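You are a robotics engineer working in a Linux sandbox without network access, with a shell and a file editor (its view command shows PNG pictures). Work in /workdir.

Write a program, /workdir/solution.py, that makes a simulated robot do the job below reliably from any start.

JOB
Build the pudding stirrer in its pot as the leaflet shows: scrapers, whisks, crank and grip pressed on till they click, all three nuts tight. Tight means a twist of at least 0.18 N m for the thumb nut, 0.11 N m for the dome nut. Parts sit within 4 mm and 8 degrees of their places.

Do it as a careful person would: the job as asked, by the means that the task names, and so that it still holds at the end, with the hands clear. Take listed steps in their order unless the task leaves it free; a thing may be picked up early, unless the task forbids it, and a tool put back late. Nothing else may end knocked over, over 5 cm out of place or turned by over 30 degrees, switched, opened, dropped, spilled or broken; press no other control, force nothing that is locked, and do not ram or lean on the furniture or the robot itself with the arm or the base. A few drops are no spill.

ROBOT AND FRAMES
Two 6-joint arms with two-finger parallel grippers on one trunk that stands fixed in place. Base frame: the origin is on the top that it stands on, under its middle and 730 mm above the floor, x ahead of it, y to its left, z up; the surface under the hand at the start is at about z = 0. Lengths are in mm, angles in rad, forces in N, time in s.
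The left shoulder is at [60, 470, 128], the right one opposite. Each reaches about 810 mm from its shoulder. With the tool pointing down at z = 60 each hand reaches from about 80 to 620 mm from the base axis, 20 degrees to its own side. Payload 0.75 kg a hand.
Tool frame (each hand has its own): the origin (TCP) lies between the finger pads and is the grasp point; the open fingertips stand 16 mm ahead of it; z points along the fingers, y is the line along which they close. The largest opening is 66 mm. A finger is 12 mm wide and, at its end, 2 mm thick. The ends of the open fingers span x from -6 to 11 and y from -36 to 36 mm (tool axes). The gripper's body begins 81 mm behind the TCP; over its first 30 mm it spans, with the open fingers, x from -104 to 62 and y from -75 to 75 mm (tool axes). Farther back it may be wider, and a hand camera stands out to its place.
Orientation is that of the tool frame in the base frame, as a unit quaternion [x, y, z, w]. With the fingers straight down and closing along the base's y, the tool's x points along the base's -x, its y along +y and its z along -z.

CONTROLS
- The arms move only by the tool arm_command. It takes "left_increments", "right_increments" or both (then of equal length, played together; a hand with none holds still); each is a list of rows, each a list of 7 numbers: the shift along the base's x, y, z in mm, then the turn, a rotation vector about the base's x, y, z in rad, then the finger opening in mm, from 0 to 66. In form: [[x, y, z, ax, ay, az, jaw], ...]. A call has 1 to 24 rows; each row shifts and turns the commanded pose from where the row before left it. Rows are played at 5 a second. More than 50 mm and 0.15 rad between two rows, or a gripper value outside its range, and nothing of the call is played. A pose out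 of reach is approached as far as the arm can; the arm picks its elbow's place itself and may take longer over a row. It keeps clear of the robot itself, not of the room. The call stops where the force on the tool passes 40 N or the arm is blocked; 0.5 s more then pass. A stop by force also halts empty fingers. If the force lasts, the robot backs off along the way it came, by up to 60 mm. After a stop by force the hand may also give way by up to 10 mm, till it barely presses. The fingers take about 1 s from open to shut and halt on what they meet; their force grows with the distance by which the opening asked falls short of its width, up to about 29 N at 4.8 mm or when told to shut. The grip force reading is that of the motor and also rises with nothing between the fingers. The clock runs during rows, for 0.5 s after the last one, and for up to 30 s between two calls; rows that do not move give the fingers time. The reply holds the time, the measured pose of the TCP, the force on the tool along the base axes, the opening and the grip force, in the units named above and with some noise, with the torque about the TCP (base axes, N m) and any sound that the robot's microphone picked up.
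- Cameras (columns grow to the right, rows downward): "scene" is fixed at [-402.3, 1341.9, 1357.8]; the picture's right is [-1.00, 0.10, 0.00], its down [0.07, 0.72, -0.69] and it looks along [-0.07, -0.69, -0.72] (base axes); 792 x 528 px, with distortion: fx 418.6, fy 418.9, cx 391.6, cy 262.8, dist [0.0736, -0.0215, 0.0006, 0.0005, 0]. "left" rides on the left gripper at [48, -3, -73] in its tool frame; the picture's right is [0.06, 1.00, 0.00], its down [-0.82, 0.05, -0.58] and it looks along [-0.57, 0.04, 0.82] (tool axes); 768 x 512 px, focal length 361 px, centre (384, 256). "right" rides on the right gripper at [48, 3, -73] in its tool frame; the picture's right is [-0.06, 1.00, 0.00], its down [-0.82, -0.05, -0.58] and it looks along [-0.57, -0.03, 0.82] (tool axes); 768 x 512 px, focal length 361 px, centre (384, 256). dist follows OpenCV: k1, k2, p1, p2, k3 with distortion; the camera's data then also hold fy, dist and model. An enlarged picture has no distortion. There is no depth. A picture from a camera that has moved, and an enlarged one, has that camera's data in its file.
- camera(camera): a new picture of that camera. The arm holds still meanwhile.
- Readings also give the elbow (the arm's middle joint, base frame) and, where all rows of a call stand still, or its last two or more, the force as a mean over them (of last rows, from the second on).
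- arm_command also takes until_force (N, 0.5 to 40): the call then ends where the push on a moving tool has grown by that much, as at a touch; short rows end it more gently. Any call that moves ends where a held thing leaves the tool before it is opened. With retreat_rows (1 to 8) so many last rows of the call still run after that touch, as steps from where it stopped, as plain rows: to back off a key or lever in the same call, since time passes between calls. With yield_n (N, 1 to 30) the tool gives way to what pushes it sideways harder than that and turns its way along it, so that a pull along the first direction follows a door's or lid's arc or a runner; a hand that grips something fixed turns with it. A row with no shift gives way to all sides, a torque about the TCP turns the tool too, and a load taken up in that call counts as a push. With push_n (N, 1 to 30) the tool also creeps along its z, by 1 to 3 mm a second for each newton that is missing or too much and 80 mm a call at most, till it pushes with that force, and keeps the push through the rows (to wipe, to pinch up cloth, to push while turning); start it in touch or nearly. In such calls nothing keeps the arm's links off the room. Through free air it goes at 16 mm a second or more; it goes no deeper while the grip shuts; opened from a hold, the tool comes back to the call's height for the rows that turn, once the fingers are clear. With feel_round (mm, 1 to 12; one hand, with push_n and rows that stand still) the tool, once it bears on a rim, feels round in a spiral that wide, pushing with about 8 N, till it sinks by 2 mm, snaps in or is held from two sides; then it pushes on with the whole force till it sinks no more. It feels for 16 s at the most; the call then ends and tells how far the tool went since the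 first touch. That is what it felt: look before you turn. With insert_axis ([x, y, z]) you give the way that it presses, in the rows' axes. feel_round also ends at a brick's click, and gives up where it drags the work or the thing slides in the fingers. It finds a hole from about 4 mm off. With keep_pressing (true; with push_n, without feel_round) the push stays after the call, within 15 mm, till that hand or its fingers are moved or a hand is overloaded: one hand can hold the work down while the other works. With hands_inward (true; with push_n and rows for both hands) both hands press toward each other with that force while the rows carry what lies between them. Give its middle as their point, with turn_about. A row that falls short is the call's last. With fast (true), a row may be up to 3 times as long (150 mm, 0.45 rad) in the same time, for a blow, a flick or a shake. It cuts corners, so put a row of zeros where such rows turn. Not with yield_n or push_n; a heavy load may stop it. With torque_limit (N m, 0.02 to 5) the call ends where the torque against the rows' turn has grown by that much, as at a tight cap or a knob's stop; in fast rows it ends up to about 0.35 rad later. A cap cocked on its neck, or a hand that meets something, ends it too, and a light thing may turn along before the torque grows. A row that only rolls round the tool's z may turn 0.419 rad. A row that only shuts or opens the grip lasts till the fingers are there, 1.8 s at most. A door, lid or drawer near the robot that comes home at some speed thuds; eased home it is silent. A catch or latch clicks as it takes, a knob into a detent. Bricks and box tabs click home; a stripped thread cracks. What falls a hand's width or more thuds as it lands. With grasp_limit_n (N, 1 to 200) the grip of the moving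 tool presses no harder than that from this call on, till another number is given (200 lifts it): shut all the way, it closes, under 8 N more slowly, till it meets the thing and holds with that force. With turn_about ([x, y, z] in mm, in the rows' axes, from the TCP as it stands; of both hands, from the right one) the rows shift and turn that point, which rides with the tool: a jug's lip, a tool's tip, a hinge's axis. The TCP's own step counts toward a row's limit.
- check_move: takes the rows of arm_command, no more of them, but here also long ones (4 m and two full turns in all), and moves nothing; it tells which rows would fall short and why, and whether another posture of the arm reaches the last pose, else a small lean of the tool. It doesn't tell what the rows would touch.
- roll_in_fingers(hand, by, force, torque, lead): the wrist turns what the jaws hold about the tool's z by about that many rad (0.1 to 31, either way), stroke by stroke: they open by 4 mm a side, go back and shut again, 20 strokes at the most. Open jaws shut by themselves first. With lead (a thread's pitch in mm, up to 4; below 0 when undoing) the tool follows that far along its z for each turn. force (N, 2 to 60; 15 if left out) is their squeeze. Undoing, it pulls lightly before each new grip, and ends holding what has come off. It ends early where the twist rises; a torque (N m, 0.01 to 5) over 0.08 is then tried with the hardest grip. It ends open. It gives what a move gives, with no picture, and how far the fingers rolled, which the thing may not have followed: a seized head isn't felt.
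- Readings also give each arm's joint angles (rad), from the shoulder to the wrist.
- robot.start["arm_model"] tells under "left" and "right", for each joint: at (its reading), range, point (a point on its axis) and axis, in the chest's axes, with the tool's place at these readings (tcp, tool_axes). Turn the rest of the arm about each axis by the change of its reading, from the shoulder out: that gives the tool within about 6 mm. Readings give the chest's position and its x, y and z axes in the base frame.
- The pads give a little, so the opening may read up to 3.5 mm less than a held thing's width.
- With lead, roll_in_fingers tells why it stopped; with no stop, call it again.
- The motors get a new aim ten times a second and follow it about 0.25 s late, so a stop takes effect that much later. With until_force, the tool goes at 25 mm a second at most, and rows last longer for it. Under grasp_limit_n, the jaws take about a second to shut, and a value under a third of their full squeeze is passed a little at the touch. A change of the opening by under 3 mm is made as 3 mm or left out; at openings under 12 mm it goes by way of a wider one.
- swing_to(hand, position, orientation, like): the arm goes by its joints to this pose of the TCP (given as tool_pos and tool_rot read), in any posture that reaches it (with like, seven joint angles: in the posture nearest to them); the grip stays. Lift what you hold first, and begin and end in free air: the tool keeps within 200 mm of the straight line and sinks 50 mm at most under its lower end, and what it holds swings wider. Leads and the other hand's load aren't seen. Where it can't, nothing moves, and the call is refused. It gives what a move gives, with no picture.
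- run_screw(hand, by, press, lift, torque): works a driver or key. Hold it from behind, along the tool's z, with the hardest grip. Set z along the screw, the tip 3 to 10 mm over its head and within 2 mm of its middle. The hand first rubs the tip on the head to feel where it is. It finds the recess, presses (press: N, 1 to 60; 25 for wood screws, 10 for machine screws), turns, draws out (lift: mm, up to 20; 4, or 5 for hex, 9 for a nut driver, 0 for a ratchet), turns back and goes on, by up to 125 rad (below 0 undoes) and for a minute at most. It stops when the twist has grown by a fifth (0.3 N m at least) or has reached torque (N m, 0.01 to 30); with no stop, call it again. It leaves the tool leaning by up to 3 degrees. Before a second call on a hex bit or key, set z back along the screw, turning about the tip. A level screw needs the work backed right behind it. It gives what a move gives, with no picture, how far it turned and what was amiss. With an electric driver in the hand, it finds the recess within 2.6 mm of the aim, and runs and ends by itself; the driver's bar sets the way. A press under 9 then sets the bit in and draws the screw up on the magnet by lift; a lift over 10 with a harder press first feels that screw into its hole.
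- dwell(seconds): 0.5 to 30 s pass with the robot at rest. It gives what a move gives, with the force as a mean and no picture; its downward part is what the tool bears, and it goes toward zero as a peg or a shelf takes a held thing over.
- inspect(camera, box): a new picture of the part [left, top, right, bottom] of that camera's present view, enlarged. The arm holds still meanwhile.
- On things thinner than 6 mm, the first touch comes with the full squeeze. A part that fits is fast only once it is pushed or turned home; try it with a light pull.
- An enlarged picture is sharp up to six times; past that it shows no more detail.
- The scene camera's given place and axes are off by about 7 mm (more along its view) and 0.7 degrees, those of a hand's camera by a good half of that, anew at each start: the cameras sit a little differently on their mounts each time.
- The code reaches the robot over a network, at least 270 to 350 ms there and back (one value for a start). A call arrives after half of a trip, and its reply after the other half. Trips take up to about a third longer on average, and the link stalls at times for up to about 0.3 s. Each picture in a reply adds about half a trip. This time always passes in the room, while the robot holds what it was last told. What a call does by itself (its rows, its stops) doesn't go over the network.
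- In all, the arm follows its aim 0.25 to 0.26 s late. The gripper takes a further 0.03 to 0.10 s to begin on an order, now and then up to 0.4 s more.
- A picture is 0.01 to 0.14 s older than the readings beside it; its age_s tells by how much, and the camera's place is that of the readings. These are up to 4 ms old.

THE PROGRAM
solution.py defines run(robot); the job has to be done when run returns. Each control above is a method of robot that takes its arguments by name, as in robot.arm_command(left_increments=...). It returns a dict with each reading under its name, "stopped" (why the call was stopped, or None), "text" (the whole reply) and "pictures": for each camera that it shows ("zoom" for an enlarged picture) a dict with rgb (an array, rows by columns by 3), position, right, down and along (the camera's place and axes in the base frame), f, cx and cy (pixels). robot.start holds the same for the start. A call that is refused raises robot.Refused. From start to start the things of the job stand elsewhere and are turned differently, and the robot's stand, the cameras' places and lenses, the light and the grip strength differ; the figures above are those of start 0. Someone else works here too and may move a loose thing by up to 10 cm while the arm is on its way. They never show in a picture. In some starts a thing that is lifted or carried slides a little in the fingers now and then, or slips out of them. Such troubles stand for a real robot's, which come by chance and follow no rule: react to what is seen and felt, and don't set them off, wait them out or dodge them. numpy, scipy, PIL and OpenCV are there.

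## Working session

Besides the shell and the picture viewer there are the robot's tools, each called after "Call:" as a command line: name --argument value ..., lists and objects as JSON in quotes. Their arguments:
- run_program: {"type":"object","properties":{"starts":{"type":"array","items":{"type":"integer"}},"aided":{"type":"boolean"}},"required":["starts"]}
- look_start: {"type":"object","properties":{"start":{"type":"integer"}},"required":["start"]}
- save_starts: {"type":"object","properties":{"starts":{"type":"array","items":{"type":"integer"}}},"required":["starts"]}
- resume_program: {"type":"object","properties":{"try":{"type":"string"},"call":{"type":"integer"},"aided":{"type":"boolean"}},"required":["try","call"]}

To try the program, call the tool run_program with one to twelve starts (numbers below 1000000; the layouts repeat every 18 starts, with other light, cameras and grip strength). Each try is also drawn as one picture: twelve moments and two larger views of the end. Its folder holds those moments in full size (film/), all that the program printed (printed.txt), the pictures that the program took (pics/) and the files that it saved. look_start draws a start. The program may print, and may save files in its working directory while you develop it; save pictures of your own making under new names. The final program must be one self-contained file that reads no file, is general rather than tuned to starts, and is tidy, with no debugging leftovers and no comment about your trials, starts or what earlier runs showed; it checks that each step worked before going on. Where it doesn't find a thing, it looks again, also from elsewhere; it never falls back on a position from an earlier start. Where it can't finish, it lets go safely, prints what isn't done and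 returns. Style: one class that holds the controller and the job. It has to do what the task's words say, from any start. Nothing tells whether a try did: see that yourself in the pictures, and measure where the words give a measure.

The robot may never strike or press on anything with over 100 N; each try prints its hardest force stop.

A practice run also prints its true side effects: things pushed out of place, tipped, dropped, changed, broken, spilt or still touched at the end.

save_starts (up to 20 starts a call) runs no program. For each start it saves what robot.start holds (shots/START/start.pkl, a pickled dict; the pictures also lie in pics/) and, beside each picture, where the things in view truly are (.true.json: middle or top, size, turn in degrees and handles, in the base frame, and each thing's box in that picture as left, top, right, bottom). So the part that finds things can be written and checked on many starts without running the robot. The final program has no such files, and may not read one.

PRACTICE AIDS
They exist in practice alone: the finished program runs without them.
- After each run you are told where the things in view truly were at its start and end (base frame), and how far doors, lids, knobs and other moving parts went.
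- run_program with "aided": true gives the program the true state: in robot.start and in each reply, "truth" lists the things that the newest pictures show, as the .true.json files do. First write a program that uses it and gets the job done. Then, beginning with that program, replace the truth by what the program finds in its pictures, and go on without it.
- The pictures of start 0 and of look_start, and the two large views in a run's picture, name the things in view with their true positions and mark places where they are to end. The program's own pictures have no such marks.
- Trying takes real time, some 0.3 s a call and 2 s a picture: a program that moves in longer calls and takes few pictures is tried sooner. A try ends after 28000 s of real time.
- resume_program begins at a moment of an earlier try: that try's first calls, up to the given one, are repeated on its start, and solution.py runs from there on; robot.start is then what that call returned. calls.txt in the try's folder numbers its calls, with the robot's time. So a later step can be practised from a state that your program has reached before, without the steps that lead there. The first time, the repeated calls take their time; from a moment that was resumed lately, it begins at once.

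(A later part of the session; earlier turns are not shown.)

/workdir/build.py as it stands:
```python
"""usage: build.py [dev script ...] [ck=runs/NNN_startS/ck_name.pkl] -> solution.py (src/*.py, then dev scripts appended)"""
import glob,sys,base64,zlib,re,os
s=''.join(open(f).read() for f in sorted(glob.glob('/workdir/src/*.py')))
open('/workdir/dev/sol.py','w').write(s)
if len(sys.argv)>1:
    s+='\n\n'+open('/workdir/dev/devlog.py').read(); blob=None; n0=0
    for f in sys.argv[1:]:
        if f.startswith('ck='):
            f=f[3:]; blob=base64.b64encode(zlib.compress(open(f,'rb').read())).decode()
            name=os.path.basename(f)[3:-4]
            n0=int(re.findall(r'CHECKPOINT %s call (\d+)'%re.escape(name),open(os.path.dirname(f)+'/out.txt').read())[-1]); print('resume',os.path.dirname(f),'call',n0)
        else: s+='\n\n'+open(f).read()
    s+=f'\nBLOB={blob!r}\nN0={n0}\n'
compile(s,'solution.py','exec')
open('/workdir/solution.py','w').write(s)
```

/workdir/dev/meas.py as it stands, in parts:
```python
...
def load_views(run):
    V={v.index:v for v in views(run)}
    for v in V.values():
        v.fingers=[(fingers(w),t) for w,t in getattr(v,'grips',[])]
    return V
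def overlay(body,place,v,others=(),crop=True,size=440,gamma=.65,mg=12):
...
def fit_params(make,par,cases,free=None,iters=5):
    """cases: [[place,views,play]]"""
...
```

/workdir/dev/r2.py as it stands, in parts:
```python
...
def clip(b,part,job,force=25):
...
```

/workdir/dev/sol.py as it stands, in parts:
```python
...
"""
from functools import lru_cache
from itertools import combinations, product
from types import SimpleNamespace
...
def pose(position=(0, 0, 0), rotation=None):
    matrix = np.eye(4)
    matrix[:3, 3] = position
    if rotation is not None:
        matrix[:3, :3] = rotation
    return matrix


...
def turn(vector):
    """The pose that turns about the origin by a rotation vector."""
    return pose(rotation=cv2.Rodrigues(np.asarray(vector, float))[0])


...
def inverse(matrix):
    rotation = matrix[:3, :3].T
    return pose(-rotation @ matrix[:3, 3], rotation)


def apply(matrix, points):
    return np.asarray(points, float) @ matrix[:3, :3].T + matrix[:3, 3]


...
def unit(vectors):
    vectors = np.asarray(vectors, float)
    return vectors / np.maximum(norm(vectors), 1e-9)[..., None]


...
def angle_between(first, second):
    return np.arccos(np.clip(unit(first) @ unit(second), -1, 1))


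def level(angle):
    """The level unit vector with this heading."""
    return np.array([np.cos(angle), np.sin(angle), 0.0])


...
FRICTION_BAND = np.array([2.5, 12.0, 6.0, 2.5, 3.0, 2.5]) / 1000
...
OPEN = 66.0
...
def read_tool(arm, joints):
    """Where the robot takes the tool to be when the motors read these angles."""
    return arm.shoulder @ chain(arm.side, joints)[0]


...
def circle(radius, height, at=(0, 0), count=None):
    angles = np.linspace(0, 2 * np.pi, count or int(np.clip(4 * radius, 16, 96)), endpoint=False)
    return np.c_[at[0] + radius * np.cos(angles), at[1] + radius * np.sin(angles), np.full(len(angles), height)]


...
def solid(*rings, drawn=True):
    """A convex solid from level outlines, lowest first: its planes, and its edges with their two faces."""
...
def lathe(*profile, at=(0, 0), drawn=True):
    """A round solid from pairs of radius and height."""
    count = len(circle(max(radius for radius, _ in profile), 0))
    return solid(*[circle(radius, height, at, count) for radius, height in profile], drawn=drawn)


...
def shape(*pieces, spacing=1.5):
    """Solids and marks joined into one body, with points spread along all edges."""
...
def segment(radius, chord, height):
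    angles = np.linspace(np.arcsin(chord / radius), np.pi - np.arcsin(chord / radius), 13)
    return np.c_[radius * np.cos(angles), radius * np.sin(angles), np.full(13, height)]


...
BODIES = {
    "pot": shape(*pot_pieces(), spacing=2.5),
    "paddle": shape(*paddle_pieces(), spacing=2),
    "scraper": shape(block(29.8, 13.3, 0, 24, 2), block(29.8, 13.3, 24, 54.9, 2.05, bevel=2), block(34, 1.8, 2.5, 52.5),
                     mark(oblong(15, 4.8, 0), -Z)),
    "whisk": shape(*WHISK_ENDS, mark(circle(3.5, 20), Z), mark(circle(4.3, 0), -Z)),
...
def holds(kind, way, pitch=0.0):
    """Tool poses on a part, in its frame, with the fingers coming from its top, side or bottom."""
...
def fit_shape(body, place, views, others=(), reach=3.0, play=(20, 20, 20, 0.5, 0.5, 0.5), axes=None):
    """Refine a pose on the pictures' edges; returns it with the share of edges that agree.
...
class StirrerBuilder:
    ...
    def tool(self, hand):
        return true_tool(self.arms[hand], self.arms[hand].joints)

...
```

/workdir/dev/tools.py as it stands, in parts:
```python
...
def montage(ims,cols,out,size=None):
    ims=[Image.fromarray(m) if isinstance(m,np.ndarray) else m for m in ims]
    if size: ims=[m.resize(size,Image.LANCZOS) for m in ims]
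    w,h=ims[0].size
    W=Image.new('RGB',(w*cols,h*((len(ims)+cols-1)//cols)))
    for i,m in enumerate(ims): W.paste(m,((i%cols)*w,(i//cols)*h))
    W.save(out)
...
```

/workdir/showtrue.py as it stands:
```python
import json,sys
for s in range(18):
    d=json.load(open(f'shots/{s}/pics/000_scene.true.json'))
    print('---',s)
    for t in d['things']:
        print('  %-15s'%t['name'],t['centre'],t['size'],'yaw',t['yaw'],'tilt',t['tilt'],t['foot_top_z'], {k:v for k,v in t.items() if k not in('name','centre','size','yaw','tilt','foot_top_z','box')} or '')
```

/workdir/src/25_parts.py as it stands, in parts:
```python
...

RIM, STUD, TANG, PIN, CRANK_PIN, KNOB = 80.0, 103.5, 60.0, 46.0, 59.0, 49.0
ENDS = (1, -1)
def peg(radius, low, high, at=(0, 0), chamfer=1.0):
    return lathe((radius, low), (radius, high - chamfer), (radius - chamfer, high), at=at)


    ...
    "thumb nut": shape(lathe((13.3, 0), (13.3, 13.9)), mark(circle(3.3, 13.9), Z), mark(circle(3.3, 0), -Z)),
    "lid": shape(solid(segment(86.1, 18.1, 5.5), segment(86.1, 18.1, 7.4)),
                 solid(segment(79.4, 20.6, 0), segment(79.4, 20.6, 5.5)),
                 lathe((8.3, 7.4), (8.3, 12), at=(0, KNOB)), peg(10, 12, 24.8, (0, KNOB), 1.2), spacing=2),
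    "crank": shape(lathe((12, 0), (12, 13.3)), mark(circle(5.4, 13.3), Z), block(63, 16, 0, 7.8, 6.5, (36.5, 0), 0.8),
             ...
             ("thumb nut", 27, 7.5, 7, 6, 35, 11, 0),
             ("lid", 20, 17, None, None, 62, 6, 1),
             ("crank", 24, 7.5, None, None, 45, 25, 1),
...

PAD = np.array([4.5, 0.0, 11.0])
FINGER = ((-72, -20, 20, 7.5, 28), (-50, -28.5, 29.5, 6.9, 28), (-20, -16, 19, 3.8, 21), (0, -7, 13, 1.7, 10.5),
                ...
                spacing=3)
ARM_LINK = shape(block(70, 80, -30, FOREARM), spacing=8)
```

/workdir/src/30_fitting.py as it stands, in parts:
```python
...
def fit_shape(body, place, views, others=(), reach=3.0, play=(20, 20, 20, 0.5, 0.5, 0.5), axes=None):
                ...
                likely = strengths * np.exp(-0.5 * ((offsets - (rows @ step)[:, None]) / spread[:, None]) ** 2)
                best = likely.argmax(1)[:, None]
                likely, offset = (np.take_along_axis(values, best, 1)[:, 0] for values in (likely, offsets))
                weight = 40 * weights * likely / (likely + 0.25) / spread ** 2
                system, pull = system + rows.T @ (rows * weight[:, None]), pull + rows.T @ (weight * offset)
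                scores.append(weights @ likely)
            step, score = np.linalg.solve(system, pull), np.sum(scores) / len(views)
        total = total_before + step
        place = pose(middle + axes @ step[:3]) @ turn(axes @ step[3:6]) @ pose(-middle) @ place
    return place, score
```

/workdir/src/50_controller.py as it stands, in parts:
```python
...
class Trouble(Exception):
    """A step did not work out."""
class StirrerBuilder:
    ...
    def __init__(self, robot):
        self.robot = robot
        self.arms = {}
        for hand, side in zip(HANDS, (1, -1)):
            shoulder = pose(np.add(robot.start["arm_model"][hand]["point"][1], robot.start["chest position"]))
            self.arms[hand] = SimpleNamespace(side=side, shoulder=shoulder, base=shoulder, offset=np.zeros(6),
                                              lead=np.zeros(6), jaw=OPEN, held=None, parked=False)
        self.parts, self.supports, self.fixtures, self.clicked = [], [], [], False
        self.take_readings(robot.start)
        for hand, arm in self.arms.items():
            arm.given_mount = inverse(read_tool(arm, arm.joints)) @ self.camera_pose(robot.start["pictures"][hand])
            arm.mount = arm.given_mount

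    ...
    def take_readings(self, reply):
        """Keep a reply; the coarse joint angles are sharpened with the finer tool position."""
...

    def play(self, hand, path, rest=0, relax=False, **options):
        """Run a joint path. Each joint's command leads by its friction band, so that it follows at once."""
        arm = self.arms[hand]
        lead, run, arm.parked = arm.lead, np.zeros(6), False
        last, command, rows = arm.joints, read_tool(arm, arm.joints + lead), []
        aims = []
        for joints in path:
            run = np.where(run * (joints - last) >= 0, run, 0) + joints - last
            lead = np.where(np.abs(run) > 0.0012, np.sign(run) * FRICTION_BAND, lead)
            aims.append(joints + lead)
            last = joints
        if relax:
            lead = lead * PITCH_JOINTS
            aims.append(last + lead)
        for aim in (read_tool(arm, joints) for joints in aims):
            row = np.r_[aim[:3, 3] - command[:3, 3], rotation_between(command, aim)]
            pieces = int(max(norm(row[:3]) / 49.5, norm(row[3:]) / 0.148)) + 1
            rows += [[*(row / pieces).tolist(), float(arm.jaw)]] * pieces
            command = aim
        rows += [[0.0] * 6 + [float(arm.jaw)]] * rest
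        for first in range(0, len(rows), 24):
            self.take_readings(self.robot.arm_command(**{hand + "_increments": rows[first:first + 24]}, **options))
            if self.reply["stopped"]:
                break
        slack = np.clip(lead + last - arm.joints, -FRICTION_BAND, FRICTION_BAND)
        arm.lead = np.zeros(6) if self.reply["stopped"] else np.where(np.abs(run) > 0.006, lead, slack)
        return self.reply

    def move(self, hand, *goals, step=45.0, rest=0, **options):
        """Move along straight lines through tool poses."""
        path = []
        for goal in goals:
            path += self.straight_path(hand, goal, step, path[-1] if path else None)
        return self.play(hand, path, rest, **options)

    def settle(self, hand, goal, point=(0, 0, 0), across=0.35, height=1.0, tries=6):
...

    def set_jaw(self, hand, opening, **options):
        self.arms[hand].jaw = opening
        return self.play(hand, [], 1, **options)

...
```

```bash
cd /workdir && python3 build.py >/dev/null; cd dev && cat > t25.py <<'E'
from meas import *
V=load_views('/workdir/runs/027_start4'); B=BODIES['lid']; ims=[]
for ids,g in(((8,9,10),pose((416,-327,11))),((14,15,16),pose((405.66,-417.7,22))@turn(np.radians(-35.9)*Z)@pose(-B.middle))):
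    W=[V[i] for i in ids]; p,sc=fit_shape(B,g,W,reach=3,play=(5,5,5,.003,.003,.1)); print(sc,p[:3,3])
    ims+=[overlay(B,p,v,size=640) for v in W]
montage(ims,3,'/workdir/pics/m.png')
E
python3 t25.py
```

```text
0.5530132590895273 [ 416.58 -327.74   11.13]
0.5477476037849759 [ 375.85 -459.65   10.97]
```

View /workdir/pics/m.png

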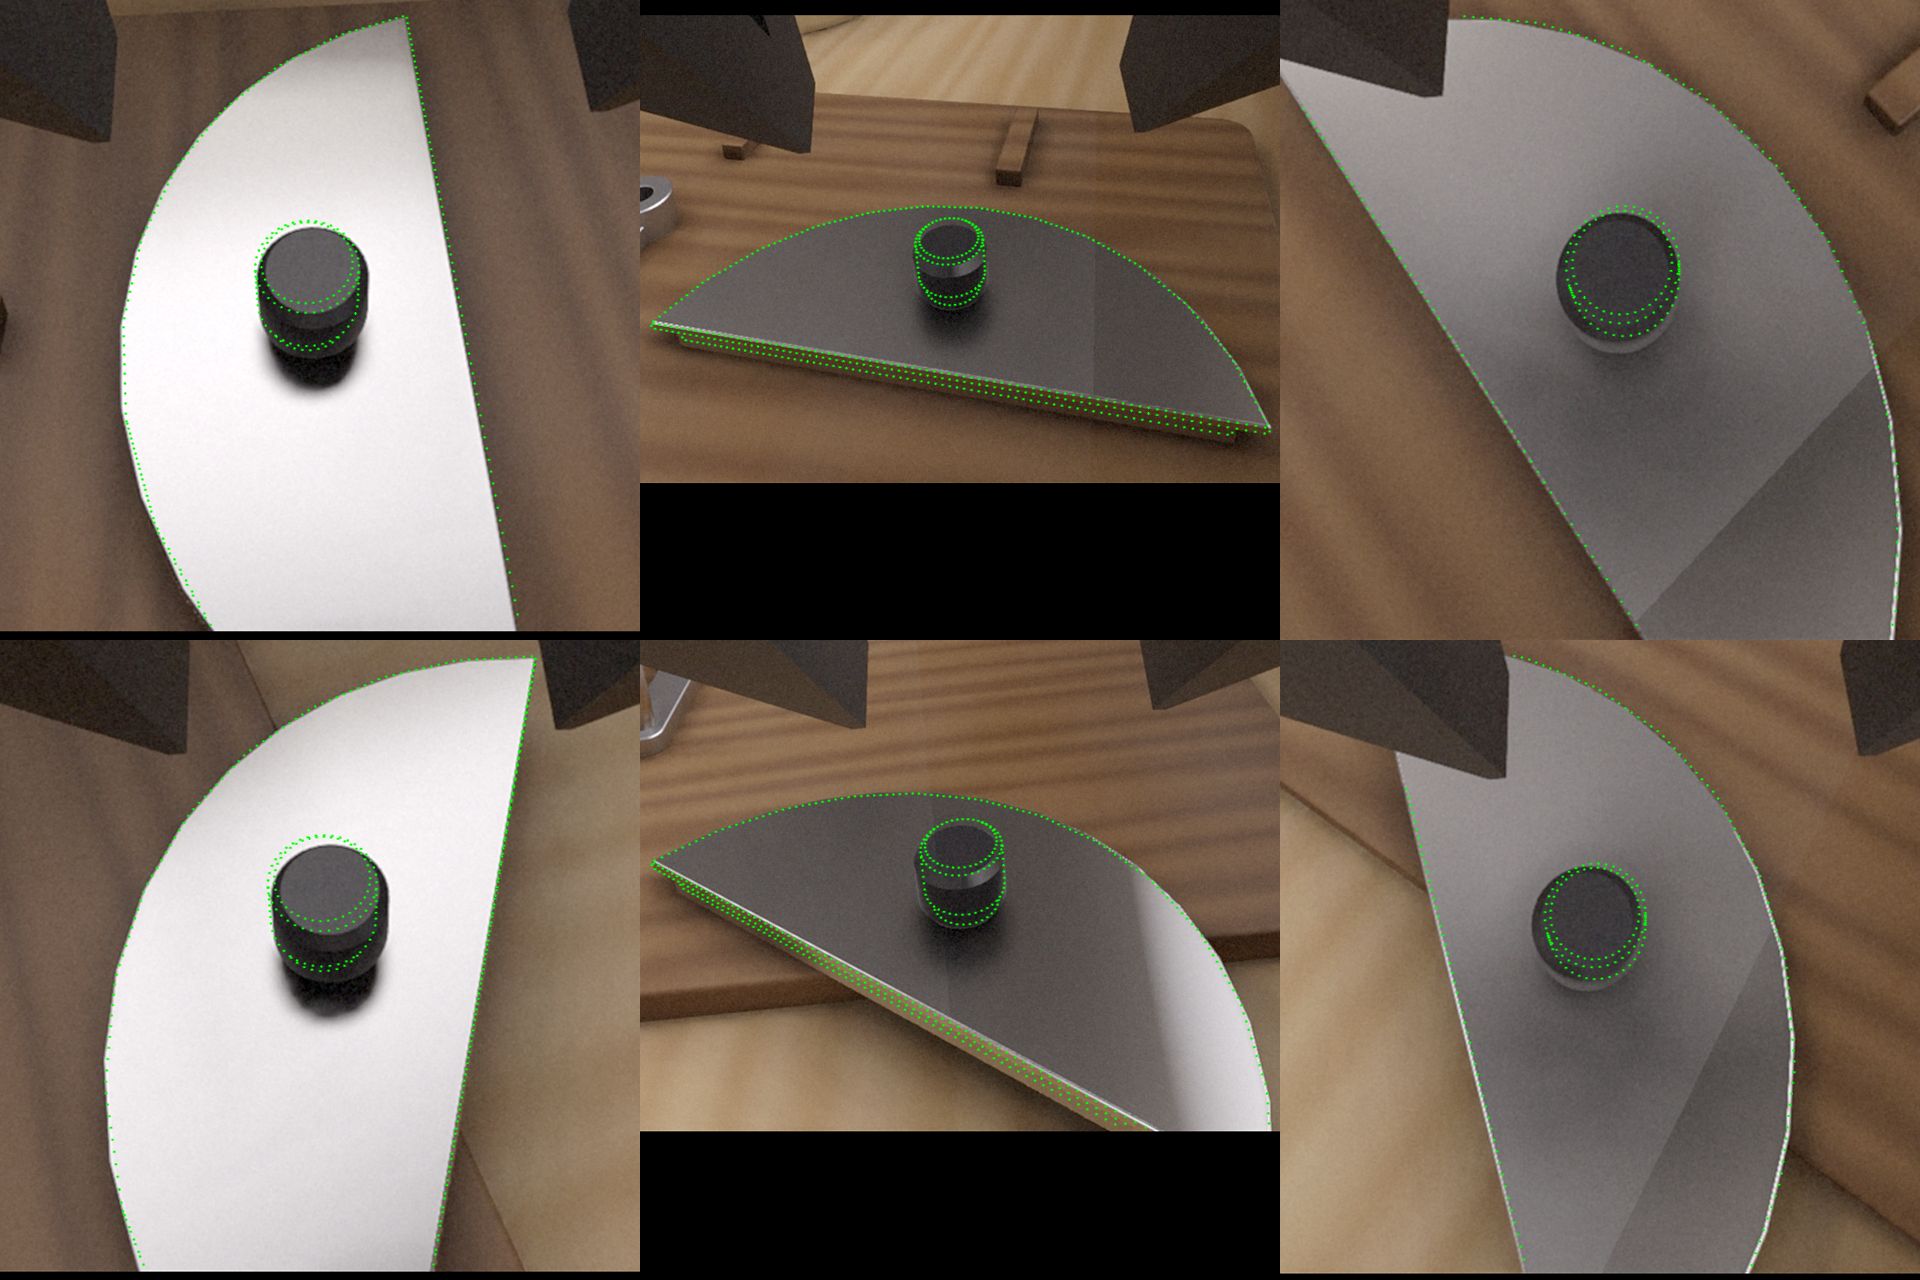

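```bash
cd /workdir/dev && cat > t25.py <<'E'
from meas import *
V=load_views('/workdir/runs/027_start4')
def make(R,c,lo,hi,r2,c2,ky,kr,kt,ch,cv,nr,nh,b):
    return shape(solid(segment(R,c,lo),segment(R,c,hi)),solid(segment(r2,c2,b),segment(r2,c2,lo)),lathe((nr,hi),(nr,nh),at=(0,ky)),
       solid(*[circle(r,z,(0,ky),40) for r,z in((kr,nh),(kr,kt-cv),(kr-ch,kt))]),spacing=2)
par=dict(R=86.1,c=18.1,lo=5.5,hi=7.4,r2=79.4,c2=20.6,ky=48.2,kr=11,kt=23,ch=2,cv=2,nr=8.3,nh=12,b=-1)
B=make(**par); cases=[]
for ids,g in(((8,9,10),pose((416,-327,11))),((14,15,16),pose((375.85,-459.65,11))@turn(np.radians(-35.9)*Z))):
    cases.append([g,[V[i] for i in ids],(5,5,5,.003,.003,.1)])
for i in (11,12,17,18):
    v=V[i]; best=max((fit_shape(B,v.tool@inverse(g),[v],reach=3,play=(2,2,2,.02,.02,.05)) for g in holds('lid','top')),key=lambda r:r[1]); print(i,best[1],(inverse(v.tool)@best[0])[:3,2])
    cases.append([best[0],[v],(2,2,2,.01,.01,.05)])
par,B=fit_params(make,par,cases,free=[k for k in par if k not in('hi','nr')],iters=6)
ims=[overlay(B,c[0],v,size=480) for c in cases for v in c[1]]
montage(ims,4,'/workdir/pics/m.png')
E
python3 t25.py
```

```text
11 0.6541009622952412 [ 0.01 -0.02 -1.  ]
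12 0.6697386664612575 [ 0.01 -0.01 -1.  ]
17 0.6783231302125732 [-0.02 -0.03 -1.  ]
18 0.5924600673584522 [-0.02 -0.01 -1.  ]
{'R': 86.7, 'c': 18.49, 'lo': 5.42, 'r2': 79.1, 'c2': 19.12, 'ky': 47.91, 'kr': 11.02, 'kt': 23.5, 'ch': 1.9, 'cv': 2.46, 'nh': 11.12, 'b': -0.1} sd [0.1  0.11 0.06 0.24 0.24 0.12 0.02 0.08 0.03 0.08 0.13 0.3 ] scores [0.72 0.71 0.72 0.69 0.72 0.76]
   mid [ 416.21 -275.56   22.66] axis [-0.   -0.01  1.  ] yaw 0.6
   mid [ 406.42 -417.29   22.28] axis [-0.01 -0.01  1.  ] yaw -35.9
   mid [ 414.04 -275.66   67.38] axis [ 0.   -0.01  1.  ] yaw 0.7
   mid [154.69   7.53 151.35] axis [-0.06 -0.02  1.  ] yaw 91.4
   mid [ 406.22 -418.06   70.67] axis [-0.01 -0.07  1.  ] yaw -36.3
   mid [254.75   2.68 145.71] axis [0.08 0.05 1.  ] yaw -89.6
```

View /workdir/pics/m.png

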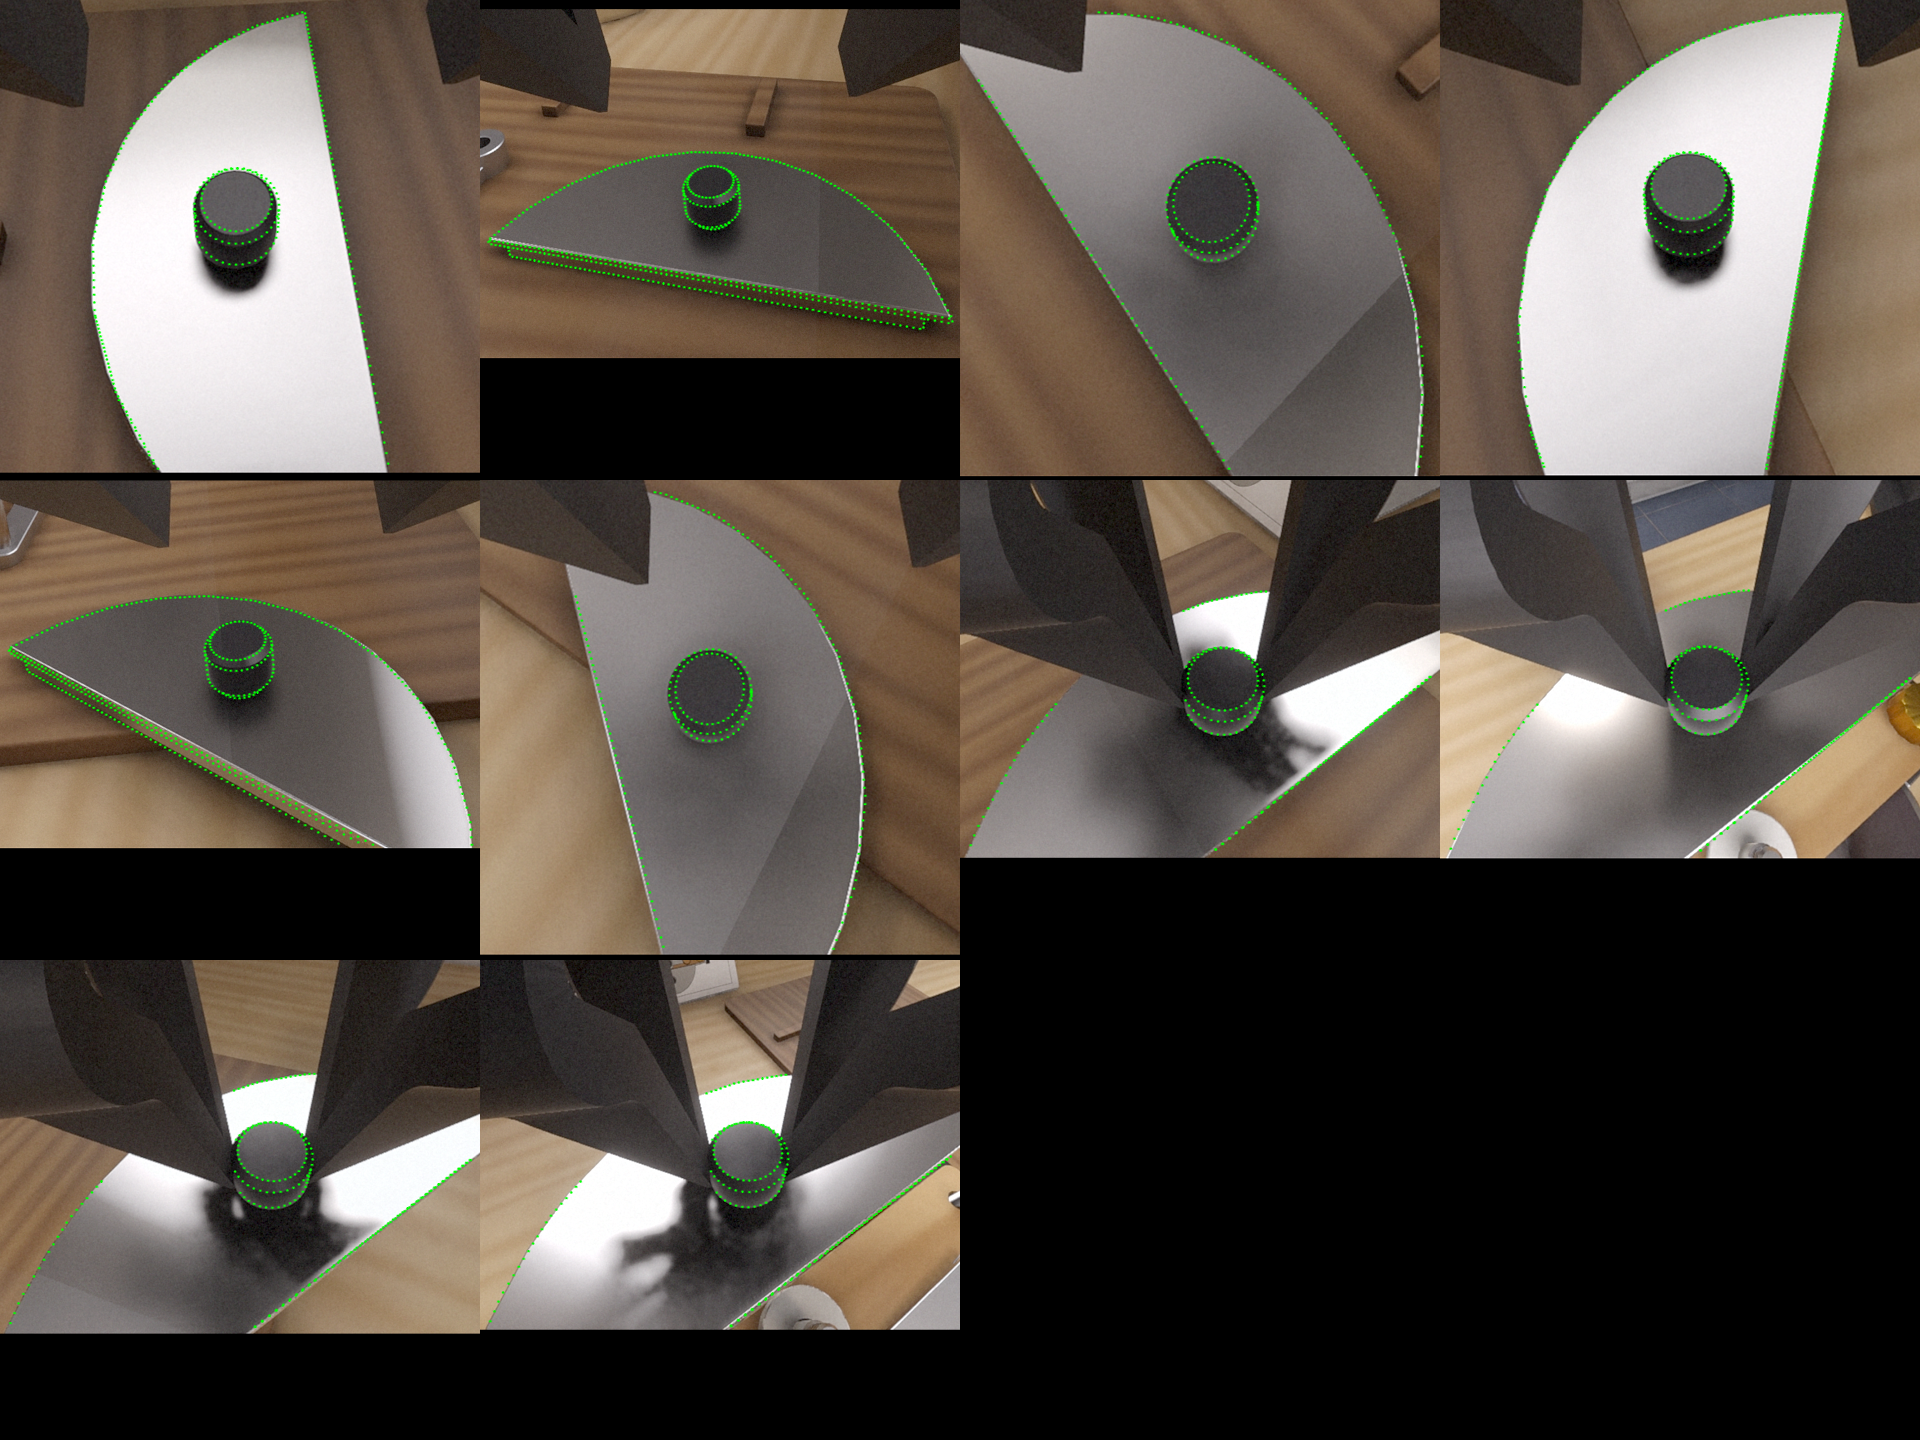

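```bash
cd /workdir
python3 - <<'E'
import re
s=open('src/00_geometry.py').read()
s=s.replace("from functools import lru_cache\n","import re\nfrom functools import lru_cache\n")
s=s.replace('''def level(angle):''','''def swing(first, second):
    """The least turn that takes one direction into another."""
    return turn(unit(np.cross(first, second)) * angle_between(first, second))


def about(point, motion):
    """A turn about a point instead of the origin."""
    return pose(point) @ motion @ pose(-np.asarray(point))


def level(angle):''')
open('src/00_geometry.py','w').write(s)

s=open('src/25_parts.py').read()
s=s.replace("59.0, 49.0","59.0, 47.5")
s=s.replace('''shape(solid(segment(86.1, 18.1, 5.5), segment(86.1, 18.1, 7.4)),
                 solid(segment(79.4, 20.6, 0), segment(79.4, 20.6, 5.5)),
                 lathe((8.3, 7.4), (8.3, 12), at=(0, KNOB)), peg(10, 12, 24.8, (0, KNOB), 1.2), spacing=2),''','''shape(solid(segment(86.3, 18, 5.5), segment(86.3, 18, 7.4)), solid(segment(79, 19, 0), segment(79, 19, 5.5)),
                 lathe((8.3, 7.4), (8.3, 11.2), at=(0, KNOB)), peg(11, 11.2, 23.5, (0, KNOB), 2.1), spacing=2),''')
s=s.replace('("lid", 20, 17, None, None, 62, 6, 1)','("lid", 22, 16, None, None, 62, 12, 1)')
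s=s.replace('''ARM_LINK =''','''ROLLING_HAND = shape(lathe((56, -72), (56, -50), (22, 16)), lathe((84, -103), (84, -71)), lathe((118, -137), (118, -92)),
                     lathe((58, -235), (58, -137)), spacing=4)
ARM_LINK =''')
s=s.replace("PAD = np.array([4.5, 0.0, 11.0])","PAD, TIP = np.array([4.5, 0.0, 11.0]), np.array([5.5, 0.0, 16.0])")
open('src/25_parts.py','w').write(s)

s=open('src/30_fitting.py').read()
s=s.replace("place = pose(middle + axes @ step[:3]) @ turn(axes @ step[3:6]) @ pose(-middle) @ place","place = pose(axes @ step[:3]) @ about(middle, turn(axes @ step[3:6])) @ place")
open('src/30_fitting.py','w').write(s)

s=open('src/50_controller.py').read()
s=s.replace("lead=np.zeros(6), jaw=OPEN, held=None, parked=False)","lead=np.zeros(6), axis=-Z, jaw=OPEN, held=None, parked=False)")
s=s.replace('''    def play(self, hand, path''','''    def order(self, hand, rows, **options):
        """Send rows to an arm, keep track of the axis that they command, and notice a knock or a lost part."""
        arm = self.arms[hand]
        for first in range(0, len(rows), 24):
            batch = [[*np.array(row, float).tolist(), float(arm.jaw)] for row in rows[first:first + 24]]
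            self.take_readings(self.robot.arm_command(**{hand + "_increments": batch}, **options))
            stopped, read = self.reply["stopped"] or "", read_tool(arm, arm.joints)[:3, 2]
            last = re.search(r"row (\\d+)", stopped)
            for row in batch[:int(last[1]) - 1] if last else batch:
                arm.axis = apply(turn(row[3:6]), arm.axis)
            if "measured one" in stopped or angle_between(arm.axis, read) > 0.08:
                arm.axis = read
            if stopped:
                arm.lead = np.zeros(6)
            if arm.held and arm.width < 3:
                part, arm.held = arm.held, None
                part.place = self.tool(hand) @ arm.hold
                raise Trouble(f"the {part.kind} has slipped out of the fingers")
            if stopped and not options:
                raise Trouble(stopped)
            if stopped:
                return False
        return True

    def play(self, hand, path''')
old=s[s.index("            rows += [[*(row / pieces).tolist()"):s.index("    def move(self")]
new='''            rows += [row / pieces] * pieces
            command = aim
        if self.order(hand, rows + [np.zeros(6)] * rest, **options):
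            slack = np.clip(lead + last - arm.joints, -FRICTION_BAND, FRICTION_BAND)
            arm.lead = np.where(np.abs(run) > 0.006, lead, slack)

'''
s=s.replace(old,new)
s=s.replace("        return self.play(hand, path, rest, **options)\n","        self.play(hand, path, rest, **options)\n")
s=s.replace('''    def set_jaw(self, hand, opening, **options):
        self.arms[hand].jaw = opening
        return self.play(hand, [], 1, **options)''','''    def set_jaw(self, hand, opening):
        self.arms[hand].jaw = min(opening, OPEN)
        self.order(hand, [np.zeros(6)])''')
open('src/50_controller.py','w').write(s)
E
python3 showtrue.py | awk '/---/{s=$2} /pot |paddle |board/{next} {print s,$0}' | grep -v "^[0-9]* ---" | awk -F'[][]' '{split($2,a,","); if (a[1]<260 && a[2]>-260 && a[2]<290) print}' | cut -c1-110
```

```text
1   thumb nut       [160.0, 261.0, 7.0] [27.0, 27.0, 14.0] yaw -101.0 tilt 0 [0.0, 14.0] 
2   whisk cage      [151.0, 116.0, 17.0] [34.0, 34.0, 62.0] yaw -34.0 tilt 90 [0.0, 34.0] 
3   whisk cage      [175.0, 172.0, 17.0] [34.0, 34.0, 62.0] yaw -147.0 tilt 90 [0.0, 34.0] 
4   thumb nut       [151.0, 200.0, 7.0] [27.0, 27.0, 14.0] yaw -124.0 tilt 0 [0.0, 14.0] 
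4   wooden grip     [115.0, -254.0, 12.0] [27.0, 27.0, 44.0] yaw -160.0 tilt 86 [-8.0, 33.0] 
7   wooden grip     [161.0, -113.0, 12.0] [27.0, 27.0, 44.0] yaw -122.0 tilt 86 [-8.0, 33.0] 
8   thumb nut       [194.0, 97.0, 7.0] [27.0, 27.0, 14.0] yaw -167.0 tilt 0 [0.0, 14.0] 
9   wooden grip     [249.0, -245.0, 23.0] [27.0, 27.0, 44.0] yaw -27.0 tilt 86 [8.0, 38.0] 
11   thumb nut       [187.0, 46.0, 7.0] [27.0, 27.0, 14.0] yaw -89.0 tilt 0 [0.0, 14.0] 
12   shaft bush      [188.0, -203.0, 11.0] [32.0, 30.0, 21.0] yaw -34.0 tilt 0 [0.0, 21.0] 
12   thumb nut       [192.0, 197.0, 13.0] [27.0, 27.0, 14.0] yaw -116.0 tilt 29 [-2.0, 28.0] 
13   shaft bush      [189.0, -112.0, 11.0] [32.0, 30.0, 21.0] yaw 84.0 tilt 0 [0.0, 21.0] 
13   thumb nut       [152.0, 289.0, 7.0] [27.0, 27.0, 14.0] yaw -172.0 tilt 0 [0.0, 14.0] 
14   wooden grip     [145.0, -96.0, 12.0] [27.0, 27.0, 44.0] yaw -149.0 tilt 86 [-8.0, 33.0] 
17   wooden grip     [170.0, -109.0, 12.0] [27.0, 27.0, 44.0] yaw -104.0 tilt 86 [-5.0, 30.0] 
```

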